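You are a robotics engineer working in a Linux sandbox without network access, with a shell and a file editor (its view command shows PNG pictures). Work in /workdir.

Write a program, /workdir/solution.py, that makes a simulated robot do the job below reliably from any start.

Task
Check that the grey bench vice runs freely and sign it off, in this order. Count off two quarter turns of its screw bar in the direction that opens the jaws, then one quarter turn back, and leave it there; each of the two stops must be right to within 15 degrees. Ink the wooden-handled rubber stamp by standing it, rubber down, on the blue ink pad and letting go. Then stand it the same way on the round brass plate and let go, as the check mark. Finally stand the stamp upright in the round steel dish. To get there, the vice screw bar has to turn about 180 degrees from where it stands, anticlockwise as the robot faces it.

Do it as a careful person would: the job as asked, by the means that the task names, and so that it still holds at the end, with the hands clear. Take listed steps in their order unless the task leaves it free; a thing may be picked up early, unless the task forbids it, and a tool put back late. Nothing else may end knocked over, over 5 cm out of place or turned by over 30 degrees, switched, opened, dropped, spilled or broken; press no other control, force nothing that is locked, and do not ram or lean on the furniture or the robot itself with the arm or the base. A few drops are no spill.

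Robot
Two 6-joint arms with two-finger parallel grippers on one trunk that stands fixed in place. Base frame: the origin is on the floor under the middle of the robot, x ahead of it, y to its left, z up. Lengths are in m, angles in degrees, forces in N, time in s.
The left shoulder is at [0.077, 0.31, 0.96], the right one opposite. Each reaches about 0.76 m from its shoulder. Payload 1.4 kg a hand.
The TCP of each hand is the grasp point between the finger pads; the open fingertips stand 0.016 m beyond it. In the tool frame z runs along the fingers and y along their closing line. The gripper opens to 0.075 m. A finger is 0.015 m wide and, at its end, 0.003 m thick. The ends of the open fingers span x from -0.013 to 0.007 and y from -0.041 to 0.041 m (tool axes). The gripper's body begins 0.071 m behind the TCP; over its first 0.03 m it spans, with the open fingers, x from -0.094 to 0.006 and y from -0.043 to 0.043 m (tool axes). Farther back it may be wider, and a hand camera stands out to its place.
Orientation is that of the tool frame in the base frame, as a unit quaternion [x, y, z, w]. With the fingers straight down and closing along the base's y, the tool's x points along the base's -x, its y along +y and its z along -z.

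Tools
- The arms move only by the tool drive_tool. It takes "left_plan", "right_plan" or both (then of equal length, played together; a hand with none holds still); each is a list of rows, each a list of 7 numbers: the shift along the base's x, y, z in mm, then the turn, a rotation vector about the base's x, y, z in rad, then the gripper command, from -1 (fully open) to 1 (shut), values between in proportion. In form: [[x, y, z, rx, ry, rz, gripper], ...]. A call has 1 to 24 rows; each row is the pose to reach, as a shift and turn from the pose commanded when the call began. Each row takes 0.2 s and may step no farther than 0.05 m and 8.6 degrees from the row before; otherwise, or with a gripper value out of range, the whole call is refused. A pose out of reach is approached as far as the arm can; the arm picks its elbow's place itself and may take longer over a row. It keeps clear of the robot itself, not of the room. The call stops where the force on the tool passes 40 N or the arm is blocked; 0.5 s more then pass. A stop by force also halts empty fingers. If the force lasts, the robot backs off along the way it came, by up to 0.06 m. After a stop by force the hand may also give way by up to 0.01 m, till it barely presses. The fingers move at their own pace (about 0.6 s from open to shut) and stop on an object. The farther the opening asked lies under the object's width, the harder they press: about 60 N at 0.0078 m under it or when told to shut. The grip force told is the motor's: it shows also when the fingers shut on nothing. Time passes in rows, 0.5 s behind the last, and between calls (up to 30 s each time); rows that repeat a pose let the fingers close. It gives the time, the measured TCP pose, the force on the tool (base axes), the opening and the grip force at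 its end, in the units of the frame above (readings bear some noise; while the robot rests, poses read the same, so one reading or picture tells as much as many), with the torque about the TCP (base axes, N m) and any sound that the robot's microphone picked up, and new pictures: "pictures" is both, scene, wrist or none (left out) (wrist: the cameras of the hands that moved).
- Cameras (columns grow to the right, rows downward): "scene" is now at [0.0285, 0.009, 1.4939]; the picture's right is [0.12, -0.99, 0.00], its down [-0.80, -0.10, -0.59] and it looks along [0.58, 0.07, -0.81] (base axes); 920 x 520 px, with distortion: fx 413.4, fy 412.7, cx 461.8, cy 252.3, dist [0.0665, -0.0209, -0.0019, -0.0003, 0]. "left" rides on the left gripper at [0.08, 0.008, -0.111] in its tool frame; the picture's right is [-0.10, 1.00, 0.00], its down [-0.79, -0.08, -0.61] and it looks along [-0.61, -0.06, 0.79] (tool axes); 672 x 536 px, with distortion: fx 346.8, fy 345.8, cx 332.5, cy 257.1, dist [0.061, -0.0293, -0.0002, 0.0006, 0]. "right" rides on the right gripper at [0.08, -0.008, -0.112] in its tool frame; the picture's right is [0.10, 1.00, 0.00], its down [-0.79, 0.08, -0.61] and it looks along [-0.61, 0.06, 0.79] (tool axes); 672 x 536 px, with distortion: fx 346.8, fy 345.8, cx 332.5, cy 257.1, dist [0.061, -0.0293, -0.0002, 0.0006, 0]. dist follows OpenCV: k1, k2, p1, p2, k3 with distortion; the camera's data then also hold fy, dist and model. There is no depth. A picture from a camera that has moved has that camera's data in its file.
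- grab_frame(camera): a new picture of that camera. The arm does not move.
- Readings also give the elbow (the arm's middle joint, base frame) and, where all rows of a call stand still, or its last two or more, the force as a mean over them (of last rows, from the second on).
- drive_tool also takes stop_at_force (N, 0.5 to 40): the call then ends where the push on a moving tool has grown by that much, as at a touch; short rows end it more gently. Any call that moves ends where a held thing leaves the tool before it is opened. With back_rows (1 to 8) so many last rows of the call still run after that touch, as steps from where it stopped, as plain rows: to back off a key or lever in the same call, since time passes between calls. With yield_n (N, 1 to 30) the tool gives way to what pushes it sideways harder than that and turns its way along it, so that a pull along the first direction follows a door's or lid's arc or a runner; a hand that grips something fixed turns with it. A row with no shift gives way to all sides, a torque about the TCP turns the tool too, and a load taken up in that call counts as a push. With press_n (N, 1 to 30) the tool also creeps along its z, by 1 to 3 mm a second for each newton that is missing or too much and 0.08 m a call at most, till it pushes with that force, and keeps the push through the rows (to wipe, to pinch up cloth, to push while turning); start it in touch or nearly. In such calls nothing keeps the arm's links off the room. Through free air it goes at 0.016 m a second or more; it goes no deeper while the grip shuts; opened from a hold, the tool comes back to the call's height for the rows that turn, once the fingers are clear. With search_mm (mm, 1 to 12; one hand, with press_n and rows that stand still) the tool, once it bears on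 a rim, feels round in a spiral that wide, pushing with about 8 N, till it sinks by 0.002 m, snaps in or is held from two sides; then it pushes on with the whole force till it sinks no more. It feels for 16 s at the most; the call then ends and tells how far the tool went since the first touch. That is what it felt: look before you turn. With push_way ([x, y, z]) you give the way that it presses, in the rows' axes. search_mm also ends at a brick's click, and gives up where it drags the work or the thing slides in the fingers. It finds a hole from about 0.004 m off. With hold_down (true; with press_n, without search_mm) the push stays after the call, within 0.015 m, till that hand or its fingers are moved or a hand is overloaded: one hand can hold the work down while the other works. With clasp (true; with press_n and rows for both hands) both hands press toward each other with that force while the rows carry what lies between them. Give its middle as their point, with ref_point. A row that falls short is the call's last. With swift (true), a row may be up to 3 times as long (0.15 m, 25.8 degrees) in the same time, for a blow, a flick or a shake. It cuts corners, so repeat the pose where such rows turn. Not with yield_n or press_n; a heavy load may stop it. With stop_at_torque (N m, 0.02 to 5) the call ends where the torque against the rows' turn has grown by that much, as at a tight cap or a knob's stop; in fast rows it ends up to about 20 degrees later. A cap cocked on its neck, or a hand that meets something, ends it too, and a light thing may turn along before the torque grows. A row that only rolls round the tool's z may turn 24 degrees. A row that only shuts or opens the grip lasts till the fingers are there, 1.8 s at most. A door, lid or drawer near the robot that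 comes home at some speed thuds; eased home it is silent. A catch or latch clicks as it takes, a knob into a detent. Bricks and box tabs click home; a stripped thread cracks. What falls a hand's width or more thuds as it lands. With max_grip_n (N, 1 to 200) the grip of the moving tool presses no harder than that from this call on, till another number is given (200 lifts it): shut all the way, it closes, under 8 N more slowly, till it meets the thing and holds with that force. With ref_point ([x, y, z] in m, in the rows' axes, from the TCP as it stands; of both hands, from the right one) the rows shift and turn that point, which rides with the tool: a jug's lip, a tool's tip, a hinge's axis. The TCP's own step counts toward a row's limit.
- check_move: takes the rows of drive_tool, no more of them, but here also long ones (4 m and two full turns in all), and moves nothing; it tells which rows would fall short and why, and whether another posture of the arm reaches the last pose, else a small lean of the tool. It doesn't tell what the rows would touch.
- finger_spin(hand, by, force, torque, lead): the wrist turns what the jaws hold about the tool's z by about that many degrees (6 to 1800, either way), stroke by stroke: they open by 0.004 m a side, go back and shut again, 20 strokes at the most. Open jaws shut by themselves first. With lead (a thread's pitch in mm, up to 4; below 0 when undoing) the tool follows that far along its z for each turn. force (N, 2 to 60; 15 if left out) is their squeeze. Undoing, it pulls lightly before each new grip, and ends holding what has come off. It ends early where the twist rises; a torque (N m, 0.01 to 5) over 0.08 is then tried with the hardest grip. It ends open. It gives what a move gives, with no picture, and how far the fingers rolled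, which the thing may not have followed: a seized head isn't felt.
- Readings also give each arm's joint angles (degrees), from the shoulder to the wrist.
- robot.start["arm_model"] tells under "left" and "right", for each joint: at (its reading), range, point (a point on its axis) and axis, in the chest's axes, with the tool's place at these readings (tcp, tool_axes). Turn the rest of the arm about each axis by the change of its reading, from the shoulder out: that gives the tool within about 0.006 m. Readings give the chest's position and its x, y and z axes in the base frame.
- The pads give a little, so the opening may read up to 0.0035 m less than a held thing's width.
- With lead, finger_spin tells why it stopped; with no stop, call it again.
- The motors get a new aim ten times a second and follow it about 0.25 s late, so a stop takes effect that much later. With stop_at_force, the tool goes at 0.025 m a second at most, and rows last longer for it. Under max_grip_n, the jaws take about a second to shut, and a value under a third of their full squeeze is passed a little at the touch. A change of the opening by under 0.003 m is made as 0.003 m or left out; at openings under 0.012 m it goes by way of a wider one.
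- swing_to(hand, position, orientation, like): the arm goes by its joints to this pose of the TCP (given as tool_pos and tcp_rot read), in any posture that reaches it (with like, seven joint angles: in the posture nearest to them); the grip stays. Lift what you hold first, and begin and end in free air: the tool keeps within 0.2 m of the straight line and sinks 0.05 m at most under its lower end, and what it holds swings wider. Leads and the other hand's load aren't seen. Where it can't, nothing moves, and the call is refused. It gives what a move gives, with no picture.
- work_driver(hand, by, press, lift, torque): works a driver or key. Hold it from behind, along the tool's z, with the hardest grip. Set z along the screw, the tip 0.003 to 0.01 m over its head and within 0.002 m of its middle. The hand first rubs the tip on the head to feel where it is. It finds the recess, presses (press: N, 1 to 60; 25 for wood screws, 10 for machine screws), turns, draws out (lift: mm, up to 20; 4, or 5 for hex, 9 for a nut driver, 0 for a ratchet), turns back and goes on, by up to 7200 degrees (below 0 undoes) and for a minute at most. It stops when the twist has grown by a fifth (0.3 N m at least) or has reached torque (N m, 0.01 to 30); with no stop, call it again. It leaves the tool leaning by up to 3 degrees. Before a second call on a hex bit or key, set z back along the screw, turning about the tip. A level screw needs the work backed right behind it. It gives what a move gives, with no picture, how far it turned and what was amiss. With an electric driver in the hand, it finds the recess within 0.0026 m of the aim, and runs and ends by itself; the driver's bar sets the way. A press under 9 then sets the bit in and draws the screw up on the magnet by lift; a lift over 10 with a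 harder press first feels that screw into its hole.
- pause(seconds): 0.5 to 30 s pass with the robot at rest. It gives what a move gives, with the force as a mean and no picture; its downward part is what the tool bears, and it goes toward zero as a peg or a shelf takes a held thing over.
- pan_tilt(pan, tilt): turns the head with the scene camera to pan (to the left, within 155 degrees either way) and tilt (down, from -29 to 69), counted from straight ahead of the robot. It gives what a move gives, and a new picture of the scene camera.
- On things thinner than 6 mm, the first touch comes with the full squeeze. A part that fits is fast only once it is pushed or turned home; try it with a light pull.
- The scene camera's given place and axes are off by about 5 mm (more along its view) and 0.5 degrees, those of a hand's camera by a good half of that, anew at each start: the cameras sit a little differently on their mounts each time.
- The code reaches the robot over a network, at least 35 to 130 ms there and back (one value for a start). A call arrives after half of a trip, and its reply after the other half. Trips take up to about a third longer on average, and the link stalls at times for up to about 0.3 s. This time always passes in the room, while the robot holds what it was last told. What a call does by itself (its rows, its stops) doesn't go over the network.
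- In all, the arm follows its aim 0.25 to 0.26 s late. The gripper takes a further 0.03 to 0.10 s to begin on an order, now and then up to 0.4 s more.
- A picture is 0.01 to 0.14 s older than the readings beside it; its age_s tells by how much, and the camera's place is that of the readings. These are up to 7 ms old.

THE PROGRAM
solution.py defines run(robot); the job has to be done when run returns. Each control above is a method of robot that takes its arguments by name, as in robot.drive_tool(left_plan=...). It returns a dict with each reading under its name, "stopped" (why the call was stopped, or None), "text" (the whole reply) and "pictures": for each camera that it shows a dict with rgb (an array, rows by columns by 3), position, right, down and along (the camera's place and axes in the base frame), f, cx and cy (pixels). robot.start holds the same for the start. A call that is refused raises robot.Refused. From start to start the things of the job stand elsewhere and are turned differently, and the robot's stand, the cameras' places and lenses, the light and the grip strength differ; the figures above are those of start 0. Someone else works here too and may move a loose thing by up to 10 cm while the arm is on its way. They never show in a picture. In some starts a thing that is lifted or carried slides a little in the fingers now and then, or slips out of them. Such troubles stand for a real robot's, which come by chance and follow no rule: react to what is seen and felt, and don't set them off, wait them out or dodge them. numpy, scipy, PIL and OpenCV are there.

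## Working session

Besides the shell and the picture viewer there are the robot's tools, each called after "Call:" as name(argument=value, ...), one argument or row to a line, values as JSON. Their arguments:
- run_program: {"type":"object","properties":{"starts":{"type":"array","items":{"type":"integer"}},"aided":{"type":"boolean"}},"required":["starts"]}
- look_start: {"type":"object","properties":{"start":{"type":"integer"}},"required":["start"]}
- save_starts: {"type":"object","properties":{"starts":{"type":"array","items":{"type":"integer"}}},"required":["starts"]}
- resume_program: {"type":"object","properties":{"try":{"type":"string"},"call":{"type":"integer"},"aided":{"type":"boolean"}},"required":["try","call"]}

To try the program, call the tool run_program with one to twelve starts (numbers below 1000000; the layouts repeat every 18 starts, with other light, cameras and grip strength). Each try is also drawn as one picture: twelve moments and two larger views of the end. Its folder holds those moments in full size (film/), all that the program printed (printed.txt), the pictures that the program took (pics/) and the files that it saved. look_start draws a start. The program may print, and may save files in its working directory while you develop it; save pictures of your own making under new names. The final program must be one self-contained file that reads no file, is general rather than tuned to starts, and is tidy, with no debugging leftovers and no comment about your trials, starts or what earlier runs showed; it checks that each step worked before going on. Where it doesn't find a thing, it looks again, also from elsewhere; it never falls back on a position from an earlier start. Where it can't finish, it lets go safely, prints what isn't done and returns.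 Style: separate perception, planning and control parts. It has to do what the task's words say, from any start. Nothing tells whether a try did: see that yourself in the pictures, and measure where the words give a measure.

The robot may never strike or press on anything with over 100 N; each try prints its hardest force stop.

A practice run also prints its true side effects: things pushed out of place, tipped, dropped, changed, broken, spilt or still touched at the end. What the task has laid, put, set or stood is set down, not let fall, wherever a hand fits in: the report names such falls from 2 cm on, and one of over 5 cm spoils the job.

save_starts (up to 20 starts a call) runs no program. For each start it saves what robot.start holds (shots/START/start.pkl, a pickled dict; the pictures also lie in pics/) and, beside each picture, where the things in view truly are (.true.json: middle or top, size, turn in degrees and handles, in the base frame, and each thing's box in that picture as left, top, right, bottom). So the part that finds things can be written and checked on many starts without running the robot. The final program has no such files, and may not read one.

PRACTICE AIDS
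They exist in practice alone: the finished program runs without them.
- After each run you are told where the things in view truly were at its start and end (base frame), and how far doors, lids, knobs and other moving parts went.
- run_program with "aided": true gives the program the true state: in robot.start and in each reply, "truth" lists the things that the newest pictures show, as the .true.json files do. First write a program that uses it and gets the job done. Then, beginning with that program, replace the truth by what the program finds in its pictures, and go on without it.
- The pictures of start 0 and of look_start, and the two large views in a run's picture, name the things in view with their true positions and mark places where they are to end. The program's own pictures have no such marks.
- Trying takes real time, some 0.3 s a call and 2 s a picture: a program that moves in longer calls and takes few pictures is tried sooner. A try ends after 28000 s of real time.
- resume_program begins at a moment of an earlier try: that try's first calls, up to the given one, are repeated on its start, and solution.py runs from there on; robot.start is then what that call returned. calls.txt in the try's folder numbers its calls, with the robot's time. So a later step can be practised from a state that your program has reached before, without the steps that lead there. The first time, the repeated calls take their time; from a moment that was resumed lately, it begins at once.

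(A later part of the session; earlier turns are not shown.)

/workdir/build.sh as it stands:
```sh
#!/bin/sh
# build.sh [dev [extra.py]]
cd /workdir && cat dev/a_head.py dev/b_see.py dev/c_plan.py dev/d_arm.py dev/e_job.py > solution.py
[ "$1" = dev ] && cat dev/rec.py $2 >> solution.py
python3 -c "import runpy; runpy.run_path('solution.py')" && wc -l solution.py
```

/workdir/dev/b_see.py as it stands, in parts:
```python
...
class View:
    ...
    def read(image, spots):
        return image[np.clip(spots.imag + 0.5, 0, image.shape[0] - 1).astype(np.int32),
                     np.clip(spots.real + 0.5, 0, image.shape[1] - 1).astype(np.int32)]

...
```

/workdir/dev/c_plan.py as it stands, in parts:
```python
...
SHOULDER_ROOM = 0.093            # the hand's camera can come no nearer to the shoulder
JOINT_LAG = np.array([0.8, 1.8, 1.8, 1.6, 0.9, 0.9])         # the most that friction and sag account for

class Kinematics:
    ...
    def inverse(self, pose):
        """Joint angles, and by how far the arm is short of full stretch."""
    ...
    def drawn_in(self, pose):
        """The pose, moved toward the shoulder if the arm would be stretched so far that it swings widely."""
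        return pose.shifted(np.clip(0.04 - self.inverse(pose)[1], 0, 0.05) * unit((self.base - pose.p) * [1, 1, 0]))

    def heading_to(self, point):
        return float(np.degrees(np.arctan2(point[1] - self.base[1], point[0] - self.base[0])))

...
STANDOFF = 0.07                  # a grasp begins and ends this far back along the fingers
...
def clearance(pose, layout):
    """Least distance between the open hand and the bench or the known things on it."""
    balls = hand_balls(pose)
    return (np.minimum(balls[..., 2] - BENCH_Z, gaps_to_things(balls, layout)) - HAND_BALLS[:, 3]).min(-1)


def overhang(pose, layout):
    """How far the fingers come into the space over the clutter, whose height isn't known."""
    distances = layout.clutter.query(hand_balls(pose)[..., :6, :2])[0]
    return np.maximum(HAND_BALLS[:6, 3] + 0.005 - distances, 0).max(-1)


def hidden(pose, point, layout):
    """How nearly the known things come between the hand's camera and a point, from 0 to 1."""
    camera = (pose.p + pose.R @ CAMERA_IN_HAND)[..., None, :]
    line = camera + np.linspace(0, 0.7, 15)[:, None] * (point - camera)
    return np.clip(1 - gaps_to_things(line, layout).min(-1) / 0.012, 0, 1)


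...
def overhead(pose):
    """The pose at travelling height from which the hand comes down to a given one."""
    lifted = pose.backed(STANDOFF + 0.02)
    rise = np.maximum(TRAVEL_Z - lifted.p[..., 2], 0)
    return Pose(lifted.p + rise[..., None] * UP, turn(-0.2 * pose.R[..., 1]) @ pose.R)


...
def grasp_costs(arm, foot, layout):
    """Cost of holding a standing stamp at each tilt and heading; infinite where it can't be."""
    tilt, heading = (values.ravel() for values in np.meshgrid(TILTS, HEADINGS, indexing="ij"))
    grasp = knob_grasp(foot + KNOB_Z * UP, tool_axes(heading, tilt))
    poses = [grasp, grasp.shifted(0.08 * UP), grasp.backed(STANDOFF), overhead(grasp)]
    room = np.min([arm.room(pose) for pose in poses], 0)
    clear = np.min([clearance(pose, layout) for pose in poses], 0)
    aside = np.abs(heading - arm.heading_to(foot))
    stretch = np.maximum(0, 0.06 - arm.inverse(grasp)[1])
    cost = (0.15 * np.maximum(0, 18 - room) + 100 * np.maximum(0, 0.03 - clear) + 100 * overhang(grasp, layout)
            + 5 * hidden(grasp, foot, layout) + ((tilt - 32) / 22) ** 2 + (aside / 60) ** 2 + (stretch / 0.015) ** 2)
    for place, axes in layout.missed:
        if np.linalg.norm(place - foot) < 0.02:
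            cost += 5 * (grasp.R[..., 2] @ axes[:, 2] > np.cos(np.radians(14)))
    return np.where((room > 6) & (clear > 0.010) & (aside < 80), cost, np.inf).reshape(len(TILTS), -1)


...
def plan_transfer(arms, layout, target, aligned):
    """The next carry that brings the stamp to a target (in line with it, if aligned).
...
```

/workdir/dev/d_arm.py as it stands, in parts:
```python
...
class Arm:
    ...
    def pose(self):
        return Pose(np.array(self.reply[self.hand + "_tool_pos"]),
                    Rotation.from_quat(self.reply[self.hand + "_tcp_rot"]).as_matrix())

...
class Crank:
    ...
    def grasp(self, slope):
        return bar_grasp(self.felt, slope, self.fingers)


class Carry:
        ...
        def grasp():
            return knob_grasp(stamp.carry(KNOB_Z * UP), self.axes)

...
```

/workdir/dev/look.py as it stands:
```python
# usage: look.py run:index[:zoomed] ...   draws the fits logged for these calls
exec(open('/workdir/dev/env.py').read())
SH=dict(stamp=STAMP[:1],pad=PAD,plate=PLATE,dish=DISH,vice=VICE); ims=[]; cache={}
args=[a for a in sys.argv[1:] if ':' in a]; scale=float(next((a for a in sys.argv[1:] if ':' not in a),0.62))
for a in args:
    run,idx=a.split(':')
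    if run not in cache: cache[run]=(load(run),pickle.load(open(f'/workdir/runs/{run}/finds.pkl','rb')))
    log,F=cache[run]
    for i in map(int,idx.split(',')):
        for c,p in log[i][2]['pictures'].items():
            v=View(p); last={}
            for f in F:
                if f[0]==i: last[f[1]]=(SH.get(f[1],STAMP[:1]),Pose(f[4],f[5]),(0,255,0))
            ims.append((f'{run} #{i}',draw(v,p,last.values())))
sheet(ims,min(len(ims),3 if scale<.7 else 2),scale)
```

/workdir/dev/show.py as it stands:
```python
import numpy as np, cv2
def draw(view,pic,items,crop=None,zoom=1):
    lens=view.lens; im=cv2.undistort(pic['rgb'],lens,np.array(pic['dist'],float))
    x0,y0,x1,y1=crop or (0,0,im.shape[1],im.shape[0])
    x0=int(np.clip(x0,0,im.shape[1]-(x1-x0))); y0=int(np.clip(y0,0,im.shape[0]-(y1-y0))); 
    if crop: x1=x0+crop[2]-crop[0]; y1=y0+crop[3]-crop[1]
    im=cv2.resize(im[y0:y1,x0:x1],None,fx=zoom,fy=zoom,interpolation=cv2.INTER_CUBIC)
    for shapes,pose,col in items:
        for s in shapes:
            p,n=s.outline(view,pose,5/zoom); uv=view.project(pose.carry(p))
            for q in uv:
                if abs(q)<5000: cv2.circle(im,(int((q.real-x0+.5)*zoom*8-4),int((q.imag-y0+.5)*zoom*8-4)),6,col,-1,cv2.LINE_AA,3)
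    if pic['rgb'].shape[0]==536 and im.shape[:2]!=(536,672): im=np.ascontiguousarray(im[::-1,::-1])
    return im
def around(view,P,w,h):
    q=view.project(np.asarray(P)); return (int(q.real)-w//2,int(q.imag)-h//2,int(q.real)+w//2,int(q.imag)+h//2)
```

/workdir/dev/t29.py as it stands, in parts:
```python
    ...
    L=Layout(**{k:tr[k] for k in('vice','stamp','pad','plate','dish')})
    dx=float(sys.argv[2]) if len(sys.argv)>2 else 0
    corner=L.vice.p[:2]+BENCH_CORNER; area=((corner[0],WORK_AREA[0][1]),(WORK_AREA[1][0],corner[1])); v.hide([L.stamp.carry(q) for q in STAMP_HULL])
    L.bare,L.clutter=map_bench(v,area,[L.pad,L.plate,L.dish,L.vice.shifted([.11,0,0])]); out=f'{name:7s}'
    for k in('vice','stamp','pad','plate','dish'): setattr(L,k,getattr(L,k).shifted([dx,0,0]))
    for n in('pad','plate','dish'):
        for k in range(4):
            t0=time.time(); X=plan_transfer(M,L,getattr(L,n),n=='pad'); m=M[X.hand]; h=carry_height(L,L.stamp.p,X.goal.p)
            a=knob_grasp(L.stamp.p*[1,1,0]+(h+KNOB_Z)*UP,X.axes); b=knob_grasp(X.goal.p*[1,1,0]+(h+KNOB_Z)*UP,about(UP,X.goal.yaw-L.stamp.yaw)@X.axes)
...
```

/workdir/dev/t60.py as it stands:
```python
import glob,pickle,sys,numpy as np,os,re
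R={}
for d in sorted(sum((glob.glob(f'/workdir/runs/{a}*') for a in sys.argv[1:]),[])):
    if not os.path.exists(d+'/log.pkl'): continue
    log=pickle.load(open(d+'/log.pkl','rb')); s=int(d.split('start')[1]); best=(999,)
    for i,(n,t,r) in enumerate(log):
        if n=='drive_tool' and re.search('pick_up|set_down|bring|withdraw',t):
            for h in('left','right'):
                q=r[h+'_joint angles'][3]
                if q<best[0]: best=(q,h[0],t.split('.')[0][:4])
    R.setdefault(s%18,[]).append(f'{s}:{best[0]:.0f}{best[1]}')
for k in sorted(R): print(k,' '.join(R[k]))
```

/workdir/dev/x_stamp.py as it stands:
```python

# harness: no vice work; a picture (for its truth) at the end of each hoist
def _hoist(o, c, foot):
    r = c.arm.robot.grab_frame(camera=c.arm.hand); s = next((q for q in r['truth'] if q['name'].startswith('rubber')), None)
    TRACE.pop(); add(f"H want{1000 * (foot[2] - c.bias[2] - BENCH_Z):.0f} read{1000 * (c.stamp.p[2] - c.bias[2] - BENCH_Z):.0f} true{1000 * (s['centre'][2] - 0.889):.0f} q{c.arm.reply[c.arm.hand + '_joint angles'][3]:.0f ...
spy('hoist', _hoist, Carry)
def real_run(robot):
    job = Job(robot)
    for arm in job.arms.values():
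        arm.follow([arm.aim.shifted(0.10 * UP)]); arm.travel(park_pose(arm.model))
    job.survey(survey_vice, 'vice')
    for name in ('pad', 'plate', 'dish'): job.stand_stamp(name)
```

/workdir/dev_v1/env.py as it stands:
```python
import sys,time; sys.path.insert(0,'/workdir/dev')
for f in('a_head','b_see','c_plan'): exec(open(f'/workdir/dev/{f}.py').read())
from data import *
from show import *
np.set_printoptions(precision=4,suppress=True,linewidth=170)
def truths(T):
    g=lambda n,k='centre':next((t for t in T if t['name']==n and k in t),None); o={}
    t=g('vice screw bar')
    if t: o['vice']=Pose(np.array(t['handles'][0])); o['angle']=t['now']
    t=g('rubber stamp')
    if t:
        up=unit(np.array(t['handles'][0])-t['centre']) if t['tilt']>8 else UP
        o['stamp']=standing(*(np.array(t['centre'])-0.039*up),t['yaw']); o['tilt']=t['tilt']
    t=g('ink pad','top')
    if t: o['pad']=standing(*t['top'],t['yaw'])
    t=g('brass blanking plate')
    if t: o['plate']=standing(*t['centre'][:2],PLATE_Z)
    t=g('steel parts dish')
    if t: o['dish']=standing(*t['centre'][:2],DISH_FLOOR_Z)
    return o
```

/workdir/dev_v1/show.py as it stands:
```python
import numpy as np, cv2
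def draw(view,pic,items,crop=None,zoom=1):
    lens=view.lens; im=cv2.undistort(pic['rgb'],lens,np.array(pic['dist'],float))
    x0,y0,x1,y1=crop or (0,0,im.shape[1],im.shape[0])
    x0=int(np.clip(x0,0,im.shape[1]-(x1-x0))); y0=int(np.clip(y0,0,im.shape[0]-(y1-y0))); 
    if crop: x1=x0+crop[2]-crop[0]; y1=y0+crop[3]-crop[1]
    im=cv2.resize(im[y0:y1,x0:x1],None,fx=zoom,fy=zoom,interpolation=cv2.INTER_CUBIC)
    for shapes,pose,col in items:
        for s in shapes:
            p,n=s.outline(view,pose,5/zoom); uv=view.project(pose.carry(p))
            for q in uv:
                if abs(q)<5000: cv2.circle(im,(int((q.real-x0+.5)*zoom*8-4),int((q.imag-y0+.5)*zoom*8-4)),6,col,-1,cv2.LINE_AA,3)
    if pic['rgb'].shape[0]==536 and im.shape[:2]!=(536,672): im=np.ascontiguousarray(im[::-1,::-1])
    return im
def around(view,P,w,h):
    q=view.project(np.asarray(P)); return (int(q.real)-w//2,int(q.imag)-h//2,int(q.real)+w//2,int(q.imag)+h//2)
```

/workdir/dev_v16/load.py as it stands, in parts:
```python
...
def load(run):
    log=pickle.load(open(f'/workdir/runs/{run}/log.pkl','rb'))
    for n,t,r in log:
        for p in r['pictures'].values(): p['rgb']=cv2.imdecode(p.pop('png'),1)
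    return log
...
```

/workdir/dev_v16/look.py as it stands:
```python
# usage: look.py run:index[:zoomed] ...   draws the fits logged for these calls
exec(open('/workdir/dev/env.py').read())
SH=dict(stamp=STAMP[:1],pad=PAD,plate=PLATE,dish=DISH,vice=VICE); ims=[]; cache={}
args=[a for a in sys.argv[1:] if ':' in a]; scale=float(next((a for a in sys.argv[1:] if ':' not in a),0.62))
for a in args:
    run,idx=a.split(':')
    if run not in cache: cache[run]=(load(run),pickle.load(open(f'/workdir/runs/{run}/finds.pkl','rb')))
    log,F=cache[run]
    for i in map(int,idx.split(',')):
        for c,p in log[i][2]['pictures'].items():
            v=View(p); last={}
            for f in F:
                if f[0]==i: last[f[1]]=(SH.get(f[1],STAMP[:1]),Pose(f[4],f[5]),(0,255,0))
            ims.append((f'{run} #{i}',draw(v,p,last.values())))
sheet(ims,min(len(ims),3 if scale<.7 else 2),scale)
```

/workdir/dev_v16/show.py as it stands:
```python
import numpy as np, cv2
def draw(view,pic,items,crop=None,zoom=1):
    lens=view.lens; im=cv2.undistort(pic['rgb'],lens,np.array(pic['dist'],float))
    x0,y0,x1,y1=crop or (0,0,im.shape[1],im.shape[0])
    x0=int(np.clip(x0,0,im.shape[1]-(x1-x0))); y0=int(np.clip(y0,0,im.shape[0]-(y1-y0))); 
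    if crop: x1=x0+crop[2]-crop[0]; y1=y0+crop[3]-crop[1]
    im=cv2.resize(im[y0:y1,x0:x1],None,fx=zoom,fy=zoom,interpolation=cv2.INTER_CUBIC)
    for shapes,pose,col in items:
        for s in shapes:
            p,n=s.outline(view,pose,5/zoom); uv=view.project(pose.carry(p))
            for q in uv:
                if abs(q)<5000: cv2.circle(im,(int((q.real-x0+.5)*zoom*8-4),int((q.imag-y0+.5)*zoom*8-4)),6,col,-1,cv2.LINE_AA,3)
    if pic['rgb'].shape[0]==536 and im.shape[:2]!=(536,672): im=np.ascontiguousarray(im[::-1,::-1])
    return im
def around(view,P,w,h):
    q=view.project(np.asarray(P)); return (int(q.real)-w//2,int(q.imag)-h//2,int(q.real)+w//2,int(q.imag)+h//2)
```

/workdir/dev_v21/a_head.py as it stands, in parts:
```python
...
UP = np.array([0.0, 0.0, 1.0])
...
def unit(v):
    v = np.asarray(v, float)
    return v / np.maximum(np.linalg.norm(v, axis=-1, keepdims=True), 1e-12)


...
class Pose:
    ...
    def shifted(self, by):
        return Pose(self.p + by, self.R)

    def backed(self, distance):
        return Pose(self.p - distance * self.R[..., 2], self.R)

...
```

```bash
cd /workdir && python3 - <<'P'
s=open('dev/c_plan.py').read()
s=s.replace('''        return pose.shifted(np.clip(0.04 - self.inverse(pose)[1], 0, 0.05) * unit((self.base - pose.p) * [1, 1, 0]))''',
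'''        excess = np.clip(EASY_SLACK - self.inverse(pose)[1], 0, 0.05)
        return pose.shifted(excess[..., None] * unit((self.base - pose.p) * [1, 1, 0]))''')
s=s.replace('''JOINT_LAG =''','''EASY_SLACK = 0.04                # nearer than this to full stretch, the arm swings widely
JOINT_LAG =''',1)
s=s.replace('''moved toward the shoulder if the arm would be stretched so far that it swings widely."""''','''moved toward the shoulder if the arm would be too near to full stretch."""''')
a=s.index('    poses = [grasp, grasp.shifted'); b=s.index('    for place, axes in layout.missed')
s=s[:a]+'''    poses = [grasp, arm.drawn_in(grasp.shifted(0.08 * UP)), grasp.backed(STANDOFF), overhead(grasp)]
    room = np.min([arm.room(pose) for pose in poses], 0)
    clear = np.min([clearance(pose, layout) for pose in poses], 0)
    aside = np.abs(heading - arm.heading_to(foot))
    cost = (np.interp(room, [2, 6, 18], [20, 1.8, 0]) + np.interp(clear, [0.005, 0.01, 0.03], [20, 2, 0])
            + (np.maximum(0, 1.5 * EASY_SLACK - arm.inverse(grasp)[1]) / 0.015) ** 2
            + 100 * overhang(grasp, layout) + 5 * hidden(grasp, foot, layout)
            + ((tilt - 32) / 22) ** 2 + (aside / 60) ** 2)
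'''+s[b:]
s=s.replace("(room > 6) & (clear > 0.010) & (aside < 80)","(room > 2) & (clear > 0.005) & (aside < 80)")
open('dev/c_plan.py','w').write(s)
s=open('dev/t29.py').read()
s=s.replace("dx=float(sys.argv[2]) if len(sys.argv)>2 else 0","dx=eval(sys.argv[2]) if len(sys.argv)>2 else [0,0,0]").replace("shifted([dx,0,0])","shifted(dx)")
s=s.replace("    for n in('pad','plate','dish'):\n        for k in range(4):\n            t0=time.time(); X=plan_transfer(M,L,getattr(L,n),n=='pad');","    L.bare=L.bare+dx; L.clutter=cKDTree(L.clutter.data+dx[:2])\n    for n in('pad','plate','dish'):\n        for k in range(4):\n            t0=time.time()\n            try: X=plan_transfer(M,L,getattr(L,n),n=='pad')\n            except Trouble: out+=' | FAIL '+n; break\n            pass;")
open('dev/t29.py','w').write(s)
P
export OMP_NUM_THREADS=1; for d in "[0,0,0]" "[0.02,0,0]" "[-0.02,0,0]" "[0.01,0.015,0]" "[0.01,-0.015,0]"; do echo $d; (python3 dev/t29.py 0 $d > /tmp/p0 & python3 dev/t29.py 1 $d > /tmp/p1; wait); cat /tmp/p0 /tmp/p1 | sed 's/ z[0-9]*//g' | grep -E '\*|t60|FAIL'; done
```

```text
[0,0,0]
shot2   | r*0.06 t50 h25>-20 s47,76 r17 c24 1s | r t45 h40>25 s76,69 r29 c30 | r t40 h35>35 s52,153 r21 c29 | r t35 h15>10 s133,70 r21 c24
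shot12  | r*0.08 t50 h15>-10 s93,56 r21 c22 | r t55 h55>30 s70,45 r18 c23 | l t50 h0>-40 s73,56 r23 c36 | r t30 h10>5 s108,151 r37 c24
shot14  | r*0.19 t55 h30>-10 s37,73 r13 c16 | l t55 h25>-15 s92,61 r26 c24 | l t55 h-15>-30 s61,104 r26 c27 | r t30 h20>15 s89,67 r19 c24
shot5   | r*0.30 t60 h10>50 s42,49 r16 c12 1s | l t55 h15>-10 s142,50 r21 c22 1s | l t55 h-20>-25 s52,76 r22 c27 | r t40 h25>10 s44,133 r8 c24
[0.02,0,0]
shot2   | r*0.06 t55 h30>-15 s43,83 r16 c15 1s | r t45 h40>25 s58,55 r21 c30 | r t45 h30>30 s56,158 r23 c30 | r t40 h15>10 s137,71 r22 c24
shot12  | r*0.08 t50 h15>-5 s74,46 r16 c22 | r t55 h55>25 s51,27 r10 c23 | l t55 h0>-35 s74,59 r25 c27 | r t30 h10>5 s91,134 r29 c24
shot14  | r*0.19 t60 h35>-10 s33,75 r11 c11 | l t55 h20>-15 s94,43 r18 c24 | l t55 h-15>-30 s43,90 r18 c27 | r t35 h15>15 s92,69 r20 c24
shot5   | r*0.30 t60 h15>45 s24,35 r7 c12 | l t55 h0>-15 s145,33 r13 c12 | l t55 h-20>-25 s33,60 r13 c27 | r t45 h25>10 s47,135 r11 c24
[-0.02,0,0]
shot2   | r*0.06 t50 h25>-15 s65,101 r26 c25 1s | r t40 h45>25 s72,64 r27 c29 | r t40 h30>30 s66,170 r27 c29 | r t35 h15>10 s149,88 r29 c24
shot12  | r*0.00 t40 h25>-20 s70,49 r17 c30 | r t55 h20>15 s129,50 r21 c18 | l t45 h0>-45 s71,51 r20 c35 | r t30 h15>5 s125,168 r41 c24
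shot14  | r*0.19 t55 h30>-15 s55,70 r22 c16 | l t50 h20>-15 s106,60 r25 c26 | l t50 h-15>-35 s60,102 r25 c36 | r t30 h20>15 s105,85 r27 c24
shot5   | r*0.30 t55 h10>50 s44,47 r16 c23 1s | l t50 h15>-10 s142,50 r20 c21 | l t50 h-20>-25 s52,74 r21 c31 | r t40 h25>10 s60,150 r16 c24
[0.01,0.015,0]
shot2   | r*0.06 t55 h30>-15 s49,85 r18 c15 1s | r t45 h40>25 s64,53 r22 c30 | r t45 h35>35 s56,159 r23 c30 | r t35 h15>10 s119,60 r16 c24
shot12  | r*0.08 t50 h15>-5 s80,47 r17 c22 | r t55 h55>25 s57,26 r9 c23 | l t50 h0>-40 s72,59 r24 c36 | r t30 h15>10 s95,142 r31 c24
shot14  | r*0.19 t60 h35>-10 s37,69 r13 c11 | l t55 h20>-15 s111,58 r24 c24 | l t55 h-15>-30 s58,107 r24 c27 | r t35 h20>15 s95,76 r24 c24
shot5   | r*0.30 t60 h15>45 s29,33 r10 c12 | l t55 h5>-10 s155,46 r19 c15 | l t55 h-20>-20 s47,74 r19 c27 | r t45 h30>15 s49,141 r12 c24
[0.01,-0.015,0]
shot2   | r*0.06 t50 h25>-20 s41,73 r14 c24 1s | r t45 h40>25 s69,71 r27 c30 | r t40 h35>30 s52,151 r21 c29 | r t35 h15>10 s130,60 r16 c24
shot12  | r*0.08 t50 h15>-5 s87,61 r23 c22 | r t55 h55>25 s63,44 r18 c23 | l t55 h0>-40 s75,57 r24 c27 | r t30 h10>5 s105,141 r36 c24
shot14  | r*0.19 t55 h25>-15 s35,66 r11 c15 | l t55 h25>-15 s75,47 r19 c24 | l t55 h-15>-30 s47,88 r19 c27 | r t30 h15>10 s87,59 r16 c24
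shot5   | r*0.30 t60 h10>50 s37,50 r13 c12 | l t55 h10>-15 s135,38 r15 c19 | l t55 h-20>-25 s38,60 r15 c27 | r t40 h25>10 s42,124 r8 c24
```

```bash
cd /workdir && python3 - <<'P'
s=open('dev/c_plan.py').read()
s=s.replace('''            + (np.maximum(0, 1.5 * EASY_SLACK - arm.inverse(grasp)[1]) / 0.015) ** 2
            + 100 * overhang(grasp, layout) + 5 * hidden(grasp, foot, layout)
            + ((tilt - 32) / 22) ** 2 + (aside / 60) ** 2)
''','''            + 100 * overhang(grasp, layout) + 5 * hidden(grasp, foot, layout)
            + (stretch / 0.015) ** 2 + ((tilt - 32) / 22) ** 2 + (aside / 60) ** 2)
''').replace('''    cost = (np.interp(room''','''    stretch = np.maximum(0, 1.5 * EASY_SLACK - arm.inverse(grasp.shifted(0.05 * UP))[1])
    cost = (np.interp(room''')
open('dev/c_plan.py','w').write(s)
P
export OMP_NUM_THREADS=1; for d in "[0,0,0]" "[-0.02,0,0]"; do echo $d; (python3 dev/t29.py 0 $d > /tmp/p0 & python3 dev/t29.py 1 $d > /tmp/p1; wait); cat /tmp/p0 /tmp/p1 | sed 's/ z[0-9]*//g' | grep -E '\*|t60|FAIL|t55'; done; ./build.sh dev dev/x_stamp.py
```

```text
[0,0,0]
shot0   | r t55 h-10>60 s66,65 r27 c15 1s | r t55 h25>25 s78,186 r34 c27 | r t35 h5>5 s107,84 r27 c24
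shot2   | r*0.06 t55 h30>-15 s62,100 r25 c15 | r t45 h40>25 s76,69 r29 c30 | r t45 h35>35 s72,172 r31 c30 | r t40 h15>10 s153,90 r31 c24
shot6   | r t55 h15>45 s64,119 r26 c24 | r t45 h25>25 s81,117 r35 c30 | r t45 h10>-10 s116,74 r24 c24
shot10  | r t55 h20>35 s65,119 r26 c15 | r t45 h45>35 s81,181 r35 c33 | r t30 h15>10 s121,141 r41 c24
shot12  | r*0.08 t50 h15>-5 s93,63 r24 c22 | r t55 h55>25 s70,43 r17 c23 | l t55 h0>-40 s90,74 r32 c27 | r t30 h10>5 s108,151 r37 c24
shot14  | r*0.19 t60 h35>-10 s51,87 r20 c11 | l t55 h20>-15 s107,61 r26 c24 | l t55 h-15>-30 s61,104 r26 c27 | r t35 h20>15 s110,87 r29 c24
shot5   | r*0.30 t60 h15>45 s43,50 r16 c12 1s | l t55 h0>-15 s163,52 r22 c12 1s | l t55 h-20>-25 s52,76 r22 c27 1s | r t45 h25>10 s64,153 r19 c24 1s
shot17  | r t55 h55>-15 s62,107 r25 c24 | r t30 h30>30 s88,155 r38 c30 | r t35 h10>5 s174,83 r27 c24
[-0.02,0,0]
shot2   | r*0.06 t50 h25>-20 s65,93 r26 c24 | r t45 h40>25 s95,84 r36 c30 | r t45 h30>30 s86,191 r37 c30 | r t35 h15>10 s149,88 r29 c24
shot12  | r*0.08 t50 h15>-10 s111,72 r29 c22 | r t55 h55>30 s89,60 r26 c23 | l t50 h0>-45 s89,70 r29 c36 | r t30 h15>5 s125,168 r41 c24
shot14  | r*0.19 t55 h30>-10 s55,84 r22 c16 | l t55 h25>-15 s104,79 r35 c24 | l t55 h-15>-35 s79,120 r35 c27 | r t30 h20>15 s105,85 r27 c24
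shot5   | r*0.30 t60 h10>50 s61,63 r25 c12 | l t55 h15>-10 s158,68 r30 c22 | l t55 h-20>-25 s70,92 r31 c27 | r t40 h30>10 s61,150 r16 c24
1228 solution.py
```

Call:
run_program(
  starts=[23,5,41,14,56,12],
  aided=true,
)

```text
start 23: the program ran to its end; ended at 235 s after 114 calls; force stops 0; side effects: none; picture: runs/030_start23/film.png
truly, at the start (base frame, m): vice screw bar middle [0.425, 0.31, 0.896], turned to 0.0 degrees (shut 0.0, open 200.0); rubber stamp middle [0.699, -0.118, 0.889], turned 160.0 degrees; ink pad top [0.662, 0.1, 0.864], turned -2.0 degrees; brass blanking plate middle [0.575, -0.025, 0.854], turned 81.0 degrees; steel parts dish middle [0.544, -0.272, 0.871], turned -90.0 degrees; vice jaw middle [0.5, 0.31, 0.92], slid to 0.0 (shut 0.0, open 0.08); pipe stand middle [0.815, -0.3, 0.867], turned -90.0 degrees; pipe stub middle [0.815, -0.32, 0.913], turned -120.0 degrees; pipe stub middle [0.815, -0.28, 0.913], turned -105.0 degrees; pipe stub middle [0.815, -0.36, 0.913], turned -135.0 degrees; pipe stub middle [0.815, -0.24, 0.913], turned -90.0 degrees; stop end middle [0.813, -0.453, 0.873], turned -90.0 degrees
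truly, at the end (base frame, m): vice screw bar middle [0.425, 0.31, 0.896], turned to 0.0 degrees (shut 0.0, open 200.0); rubber stamp middle [0.548, -0.274, 0.903], turned 158.0 degrees; ink pad top [0.662, 0.1, 0.864], turned -2.0 degrees; brass blanking plate middle [0.575, -0.025, 0.854], turned 81.0 degrees; steel parts dish middle [0.544, -0.272, 0.871], turned -90.0 degrees; vice jaw middle [0.5, 0.31, 0.92], slid to 0.0 (shut 0.0, open 0.08)
truly, parts that move: vice screw bar turns from 0 (shut) to 200 (open) degrees: 0 at the start, 0 to 0 on the way, 0 at the end; vice jaw slides from 0 (shut) to 80 (open) mm: 0 at the start, 0 to 0 on the way, 0 at the end; kitchen scale tare button slides from 0 (shut) to 2 (open) mm: -0 at the start, -0 to -0 on the way, -0 at the end

start 5: the program ran to its end; ended at 229 s after 109 calls; force stops 0; side effects: none; picture: runs/030_start5/film.png
truly, at the start (base frame, m): vice screw bar middle [0.425, 0.31, 0.896], turned to 0.0 degrees (shut 0.0, open 200.0); rubber stamp middle [0.699, -0.118, 0.889], turned 160.0 degrees; ink pad top [0.662, 0.1, 0.864], turned -2.0 degrees; brass blanking plate middle [0.575, -0.025, 0.854], turned 81.0 degrees; steel parts dish middle [0.544, -0.272, 0.871], turned -90.0 degrees; vice jaw middle [0.5, 0.31, 0.92], slid to 0.0 (shut 0.0, open 0.08); pipe stand middle [0.815, -0.3, 0.867], turned -90.0 degrees; pipe stub middle [0.815, -0.32, 0.913], turned -120.0 degrees; pipe stub middle [0.815, -0.28, 0.913], turned -105.0 degrees; pipe stub middle [0.815, -0.36, 0.913], turned -135.0 degrees; pipe stub middle [0.815, -0.24, 0.913], turned -90.0 degrees; stop end middle [0.813, -0.453, 0.873], turned -90.0 degrees
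truly, at the end (base frame, m): vice screw bar middle [0.425, 0.31, 0.896], turned to 0.0 degrees (shut 0.0, open 200.0); rubber stamp middle [0.548, -0.273, 0.903], turned 154.0 degrees; ink pad top [0.662, 0.1, 0.864], turned -2.0 degrees; brass blanking plate middle [0.575, -0.025, 0.854], turned 81.0 degrees; steel parts dish middle [0.544, -0.272, 0.871], turned -90.0 degrees; vice jaw middle [0.5, 0.31, 0.92], slid to 0.0 (shut 0.0, open 0.08)
truly, parts that move: vice screw bar turns from 0 (shut) to 200 (open) degrees: 0 at the start, 0 to 0 on the way, 0 at the end; vice jaw slides from 0 (shut) to 80 (open) mm: 0 at the start, 0 to 0 on the way, 0 at the end; kitchen scale tare button slides from 0 (shut) to 2 (open) mm: -0 at the start, -0 to -0 on the way, -0 at the end

start 41: the program ran to its end; ended at 227 s after 110 calls; force stops 0; side effects: none; picture: runs/030_start41/film.png
truly, at the start (base frame, m): vice screw bar middle [0.425, 0.31, 0.896], turned to 0.0 degrees (shut 0.0, open 200.0); rubber stamp middle [0.699, -0.118, 0.889], turned 160.0 degrees; ink pad top [0.662, 0.1, 0.864], turned -2.0 degrees; brass blanking plate middle [0.575, -0.025, 0.854], turned 81.0 degrees; steel parts dish middle [0.544, -0.272, 0.871], turned -90.0 degrees; vice jaw middle [0.5, 0.31, 0.92], slid to 0.0 (shut 0.0, open 0.08); pipe stand middle [0.815, -0.3, 0.867], turned -90.0 degrees; pipe stub middle [0.815, -0.32, 0.913], turned -120.0 degrees; pipe stub middle [0.815, -0.28, 0.913], turned -105.0 degrees; pipe stub middle [0.815, -0.36, 0.913], turned -135.0 degrees; pipe stub middle [0.815, -0.24, 0.913], turned -90.0 degrees; stop end middle [0.813, -0.453, 0.873], turned -90.0 degrees
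truly, at the end (base frame, m): vice screw bar middle [0.425, 0.31, 0.896], turned to 0.0 degrees (shut 0.0, open 200.0); rubber stamp middle [0.546, -0.273, 0.903], turned 163.0 degrees; ink pad top [0.662, 0.1, 0.864], turned -2.0 degrees; brass blanking plate middle [0.575, -0.025, 0.854], turned 81.0 degrees; steel parts dish middle [0.544, -0.272, 0.871], turned -90.0 degrees; vice jaw middle [0.5, 0.31, 0.92], slid to 0.0 (shut 0.0, open 0.08)
truly, parts that move: vice screw bar turns from 0 (shut) to 200 (open) degrees: 0 at the start, 0 to 0 on the way, 0 at the end; vice jaw slides from 0 (shut) to 80 (open) mm: 0 at the start, 0 to 0 on the way, 0 at the end; kitchen scale tare button slides from 0 (shut) to 2 (open) mm: -0 at the start, -0 to -0 on the way, -0 at the end

start 14: the program ran to its end; ended at 221 s after 112 calls; force stops 0; side effects: none; picture: runs/030_start14/film.png
truly, at the start (base frame, m): vice screw bar middle [0.375, 0.26, 0.896], turned to 0.0 degrees (shut 0.0, open 200.0); rubber stamp middle [0.662, -0.05, 0.889], turned -50.0 degrees; ink pad top [0.642, 0.076, 0.864], turned 48.0 degrees; brass blanking plate middle [0.497, -0.078, 0.854], turned 177.0 degrees; steel parts dish middle [0.569, -0.239, 0.871], turned -9.0 degrees; vice jaw middle [0.45, 0.26, 0.92], slid to 0.0 (shut 0.0, open 0.08); pipe stub middle [0.765, -0.29, 0.913], turned -90.0 degrees; pipe stub middle [0.765, -0.33, 0.913], turned -105.0 degrees; pipe stand middle [0.765, -0.35, 0.867], turned -90.0 degrees; pipe stub middle [0.765, -0.37, 0.913], turned -120.0 degrees; pipe stub middle [0.765, -0.41, 0.913], turned -135.0 degrees; stop end middle [0.763, -0.503, 0.873], turned -90.0 degrees; blue test piece middle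 [0.8, -0.16, 0.921], turned -50.0 degrees; stop end middle [0.766, -0.541, 0.873], turned -50.0 degrees; stop end tray middle [0.765, -0.56, 0.858], turned -88.0 degrees
truly, at the end (base frame, m): vice screw bar middle [0.375, 0.26, 0.896], turned to 0.0 degrees (shut 0.0, open 200.0); rubber stamp middle [0.571, -0.239, 0.903], turned -153.0 degrees; ink pad top [0.642, 0.076, 0.864], turned 48.0 degrees; brass blanking plate middle [0.497, -0.078, 0.854], turned 177.0 degrees; steel parts dish middle [0.569, -0.239, 0.871], turned -9.0 degrees; vice jaw middle [0.45, 0.26, 0.92], slid to 0.0 (shut 0.0, open 0.08)
truly, parts that move: vice screw bar turns from 0 (shut) to 200 (open) degrees: 0 at the start, 0 to 0 on the way, 0 at the end; vice jaw slides from 0 (shut) to 80 (open) mm: 0 at the start, 0 to 0 on the way, 0 at the end; kitchen scale tare button slides from 0 (shut) to 2 (open) mm: -0 at the start, -0 to -0 on the way, -0 at the end; outlet valve turns from 0 (shut) to 90 (open) degrees: 0 at the start, 0 to 0 on the way, 0 at the end

start 56: the program ran to its end; ended at 220 s after 109 calls; force stops 0; side effects: none; picture: runs/030_start56/film.png
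truly, at the start (base frame, m): vice screw bar middle [0.375, 0.21, 0.896], turned to -0.0 degrees (shut 0.0, open 200.0); rubber stamp middle [0.654, -0.11, 0.889], turned 178.0 degrees; ink pad top [0.524, 0.037, 0.864], turned -63.0 degrees; brass blanking plate middle [0.482, -0.108, 0.854], turned 167.0 degrees; steel parts dish middle [0.591, -0.286, 0.871], turned 77.0 degrees; vice jaw middle [0.45, 0.21, 0.92], slid to -0.0 (shut 0.0, open 0.08); pipe stub middle [0.765, -0.34, 0.913], turned -90.0 degrees; pipe stub middle [0.765, -0.38, 0.913], turned -105.0 degrees; ink pad middle [0.556, 0.054, 0.858], turned -63.0 degrees; pipe stand middle [0.765, -0.4, 0.867], turned -90.0 degrees; pipe stub middle [0.765, -0.42, 0.913], turned -120.0 degrees; pipe stub middle [0.765, -0.46, 0.913], turned -135.0 degrees; blue test piece middle [0.8, -0.21, 0.921], turned -50.0 degrees; steel tray middle [0.8, -0.15, 0.862], turned -92.0 degrees; red test piece middle [0.8, -0.15, 0.921], turned -70.0 degrees; stop end middle [0.763, -0.553, 0.873], turned -90.0 degrees
truly, at the end (base frame, m): vice screw bar middle [0.375, 0.21, 0.896], turned to -0.0 degrees (shut 0.0, open 200.0); rubber stamp middle [0.592, -0.287, 0.903], turned 107.0 degrees; ink pad top [0.524, 0.037, 0.864], turned -63.0 degrees; brass blanking plate middle [0.482, -0.108, 0.854], turned 167.0 degrees; steel parts dish middle [0.591, -0.286, 0.871], turned 77.0 degrees; vice jaw middle [0.45, 0.21, 0.92], slid to -0.0 (shut 0.0, open 0.08)
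truly, parts that move: vice screw bar turns from 0 (shut) to 200 (open) degrees: -0 at the start, -0 to -0 on the way, -0 at the end; vice jaw slides from 0 (shut) to 80 (open) mm: -0 at the start, -0 to -0 on the way, -0 at the end; kitchen scale tare button slides from 0 (shut) to 2 (open) mm: -0 at the start, -0 to -0 on the way, -0 at the end; crimper power switch turns from 0 (shut) to 60 (open) degrees: 0 at the start, 0 to 0 on the way, 0 at the end

start 12: the program ran to its end; ended at 235 s after 117 calls; force stops 0; side effects: none; picture: runs/030_start12/film.png
truly, at the start (base frame, m): vice screw bar middle [0.325, 0.21, 0.896], turned to 0.0 degrees (shut 0.0, open 200.0); rubber stamp middle [0.618, -0.155, 0.889], turned 4.0 degrees; ink pad top [0.588, 0.064, 0.864], turned 132.0 degrees; brass blanking plate middle [0.496, -0.129, 0.854], turned 4.0 degrees; steel parts dish middle [0.477, -0.32, 0.871], turned 122.0 degrees; vice jaw middle [0.4, 0.21, 0.92], slid to 0.0 (shut 0.0, open 0.08); ink pad middle [0.561, 0.04, 0.858], turned 132.0 degrees; pipe stub middle [0.715, -0.34, 0.913], turned -90.0 degrees; pipe stub middle [0.715, -0.38, 0.913], turned -105.0 degrees; pipe stand middle [0.715, -0.4, 0.867], turned -90.0 degrees; pipe stub middle [0.715, -0.42, 0.913], turned -120.0 degrees; kitchen scale tare button middle [0.704, 0.125, 0.869], slid to -0.0 (shut 0.0, open 0.002); pipe stub middle [0.715, -0.46, 0.913], turned -135.0 degrees
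truly, at the end (base frame, m): vice screw bar middle [0.325, 0.21, 0.896], turned to 0.0 degrees (shut 0.0, open 200.0); rubber stamp middle [0.48, -0.323, 0.903], turned -81.0 degrees; ink pad top [0.588, 0.064, 0.864], turned 132.0 degrees; brass blanking plate middle [0.496, -0.129, 0.854], turned 4.0 degrees; steel parts dish middle [0.477, -0.32, 0.871], turned 123.0 degrees; vice jaw middle [0.4, 0.21, 0.92], slid to 0.0 (shut 0.0, open 0.08)
truly, parts that move: vice screw bar turns from 0 (shut) to 200 (open) degrees: 0 at the start, 0 to 0 on the way, 0 at the end; vice jaw slides from 0 (shut) to 80 (open) mm: 0 at the start, 0 to 0 on the way, 0 at the end; kitchen scale tare button slides from 0 (shut) to 2 (open) mm: -0 at the start, -0 to -0 on the way, -0 at the end; crimper power switch turns from 0 (shut) to 60 (open) degrees: 0 at the start, 0 to 0 on the way, 0 at the end; outlet valve turns from 0 (shut) to 90 (open) degrees: 0 at the start, 0 to 0 on the way, 0 at the end
```

```bash
cd /workdir && python3 dev/rep.py 029 030; for d in runs/030*; do echo $d $(grep -o 'H want[^|]*' $d/trace.txt | sed 's/H want//; s/ read/\//; s/ true/\//; s/ q/q/' | tr -d ' ' | tr '\n' ' '); done; python3 dev/t60.py 030
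```

```text
start11: pad(-4,-1,1°) plate(6,4) dish(5,2) | tilt 2 | least vi0.54 st0.46 pa0.88 pl0.83 di0.77 | [-2,-1,-12] [-1,-1,-6] [1,-1,-5] [0,0,-5] [-2,-2,-11] | stops 1
start2: bench pad(2,4,0°) plate(6,-1) dish(2,-3) | tilt 1 | least vi0.55 st0.52 pa0.87 pl0.83 di0.79 | [-2,-1,-22] [4,1,5] [-2,0,-17] [0,0,-9] [-1,-1,-13] | stops 1
start20: bench pad(1,3,1°) plate(6,-1) dish(3,-4) | tilt 2 | least vi0.53 st0.58 pa0.82 pl0.80 di0.78 | [-3,-2,-19] [3,1,5] [-1,-1,-16] [1,0,6] [-1,-2,-14] [0,0,-6] [1,0,5] [-2,-1,-16] | stops 1
start23: bench pad(-15,6,-3°) | tilt 3 | least vi0.51 st0.62 pa0.60 pl0.00 di0.00 | [-8,-3,-38] [4,0,33] [4,2,8] [-4,1,-15] | stops 0
start308: bench pad(0,0,1°) plate(4,-2) dish(4,-5) | tilt 1 | least vi0.55 st0.63 pa0.83 pl0.83 di0.82 | [-3,0,-11] [-1,-1,-7] [5,2,6] [0,0,-14] [-1,-2,-17] [0,-1,-7] [-3,-2,-13] | stops 0
start310: pad(-3,1,-2°) plate(4,3) dish(6,-1) | tilt 1 | least vi0.50 st0.49 pa0.85 pl0.84 di0.82 | [-2,0,-15] [-1,-1,-6] [-2,-1,-6] [-3,0,-16] | stops 0
start5: bench pad(2,-1,-3°) plate(3,-3) dish(3,-1) | tilt 2 | least vi0.55 st0.48 pa0.84 pl0.80 di0.75 | [-4,-1,-31] [1,-1,7] [3,4,9] [-1,0,-15] [-2,1,-13] [-1,0,-9] [0,-1,-12] [0,-1,-6] | stops 0
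start7: pad(-5,4,2°) plate(2,-3) dish(4,-2) | tilt 6 | least vi0.55 st0.50 pa0.88 pl0.81 di0.80 | [-2,-1,-17] | stops 0
start12: bench pad(1,0,2°) plate(0,-2) dish(3,-3) | tilt 4 | least vi0.00 st0.50 pa0.83 pl0.84 di0.77 | [3,2,6] | stops 0
start14: bench pad(1,-3,4°) plate(0,-3) dish(2,0) | tilt 4 | least vi0.00 st0.48 pa0.89 pl0.83 di0.82 | [3,2,5] | stops 0
start23: bench pad(-18,3,-8°) plate(5,-4) dish(4,-2) | tilt 7 | least vi0.00 st0.47 pa0.63 pl0.76 di0.70 | [3,2,9] | stops 0
start41: bench pad(-2,1,1°) plate(2,-2) dish(2,-1) | tilt 3 | least vi0.00 st0.54 pa0.79 pl0.79 di0.72 | [4,1,6] | stops 0
start5: bench pad(-5,2,-2°) plate(2,-3) dish(4,-1) | tilt 4 | least vi0.00 st0.47 pa0.84 pl0.78 di0.74 | [3,3,8] | stops 0
start56: bench pad(1,4,-3°) plate(6,-2) dish(1,-1) | tilt 2 | least vi0.00 st0.52 pa0.88 pl0.81 di0.78 | [3,2,6] | stops 0
runs/030_start12 42/48/47q70 42/63/63q60 42/55/55q60 42/62/60q59 42/46/45q77 42/61/60q66 76/95/96q68 76/91/92q86
runs/030_start14 42/43/43q58 42/62/63q66 42/48/47q70 42/63/64q67 42/48/47q60 42/51/49q81 76/91/91q69 76/96/98q65
runs/030_start23 42/51/49q58 42/62/61q60 42/51/50q92 42/62/62q59 42/41/40q66 42/51/46q73 76/79/78q59 76/89/90q96
runs/030_start41 42/48/48q58 42/53/53q104 42/43/42q59 42/49/52q72 42/42/40q60 42/50/48q72 76/80/79q59 76/89/90q94
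runs/030_start5 42/49/48q59 42/64/63q59 42/49/48q93 42/62/63q59 42/43/42q60 42/49/47q69 76/83/82q59 76/89/89q91
runs/030_start56 42/45/44q62 42/52/51q74 42/49/47q73 42/62/59q70 42/46/45q74 42/54/56q108 76/84/84q90 76/96/97q65
2 56:62r
5 23:50r 41:55r 5:52r
12 12:45r
14 14:58r
```

```bash
cd /workdir && grep -h "pad 0" runs/030_start23/trace.txt | grep sight | cut -c1-250; python3 dev/look.py 030_start23:$(grep -h "pad 0" runs/030_start23/trace.txt | grep sight | cut -d' ' -f1 | tr -d '#' | paste -sd,) 1.0
```

```text
#45 t101.4 set_down.sight.look TRUE [0.641, 0.09, 0.93] yaw 171.0 tilt 1 z 0.89 | stamp 0.63 d[2,-5,0] r[0,0,-2] | pad 0.80 d[1,5,0] r[0,0,4]
#51 t110.5 set_down.sight.look TRUE [0.642, 0.101, 0.917] yaw 171.0 tilt 1 z 0.878 | stamp 0.62 d[1,0,0] r[0,0,-1] | pad 0.63 d[5,2,7] r[0,3,-1] | pad 0.63 d[1,0,1] r[0,1,0]
```

View /workdir/pics/sheet.png

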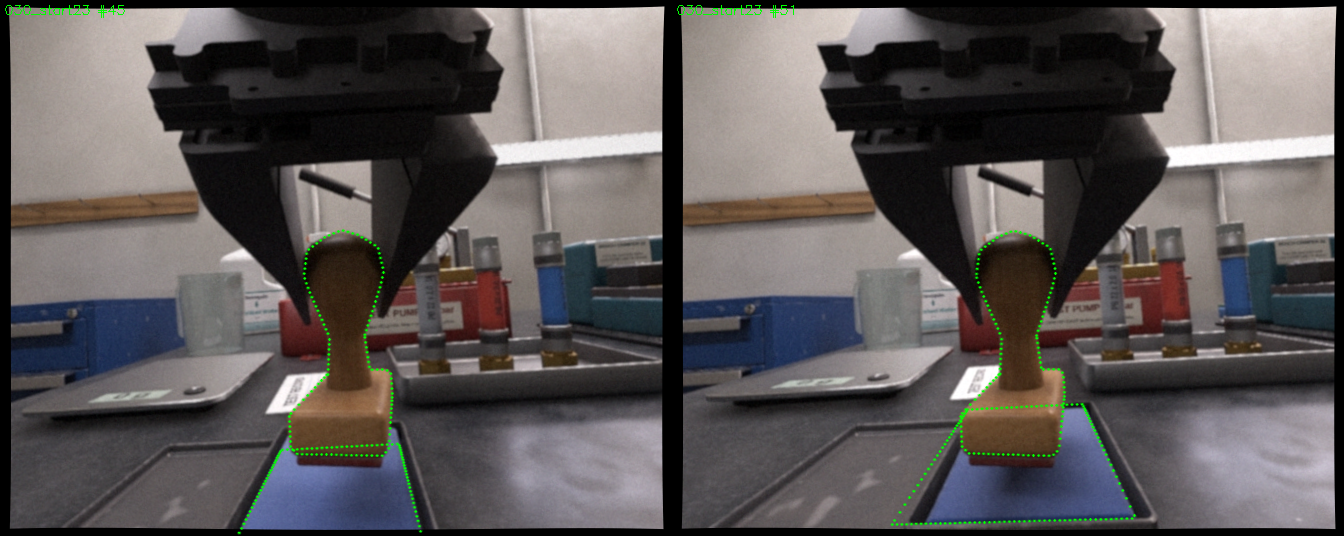

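```bash
cd /workdir && cat > dev/t62.py <<'P'
exec(open('/workdir/dev/env.py').read())
R=[]
for d in sorted(sum((glob.glob(f'/workdir/runs/{a}*') for a in('015','016','017','021','029','030')),[])):
    log=pickle.load(open(d+'/log.pkl','rb')); F=pickle.load(open(d+'/finds.pkl','rb'))
    heads_=[i for i,(n,t,r) in enumerate(log) if n=='pan_tilt']+[10**6]
    for a,b in zip(heads_,heads_[1:]):
        P=[f for f in F if a<f[0]<b and f[1]=='stamp' and 'pick_up' in log[f[0]][1]]; G=[f for f in F if a<f[0]<b and f[1] in('pad','plate','dish')]
        if not P or len({f[0] for f in G})<2 or G[-1][6]<.7: continue
        o=P[-1][4]-P[0][2]; g=G[-1][4]-G[0][2]+o*[0,0,1]; g1=[f for f in G if f[0]==G[0][0]][-1][4]-G[-1][4]
        R.append((G[0][1],1000*o,1000*g,1000*g1))
for k in('pad','plate','dish'):
    O,G,H=(np.array([r[i] for r in R if r[0]==k]) for i in(1,2,3))
    rms=lambda x:np.sqrt((x**2).mean(0)).round(1)
    print(k,len(O),'raw',rms(G),np.abs(G).max(0).round(),'resid',rms(G-O),np.abs(G-O).max(0).round(),'0.75',rms(G-.75*O),'first look',rms(H),np.abs(H).max(0).round())
P
python3 dev/t62.py
```

```text
pad 53 raw [7.1 7.4 6.5] [17. 19. 19.] resid [4.5 4.6 2.7] [13. 11.  7.] 0.75 [3.8 4.7 3.3] first look [1.4 2.  1. ] [4. 9. 3.]
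plate 55 raw [8.  6.7 3.9] [20. 16.  9.] resid [4.2 3.4 2.3] [ 9. 11.  4.] 0.75 [4.3 3.2 1.8] first look [1.6 1.5 1.5] [3. 4. 3.]
dish 54 raw [8.1 8.1 7. ] [23. 20. 17.] resid [2.7 5.1 1. ] [ 6. 11.  3.] 0.75 [3.2 4.7 1.9] first look [2.9 2.2 1.3] [8. 5. 4.]
```

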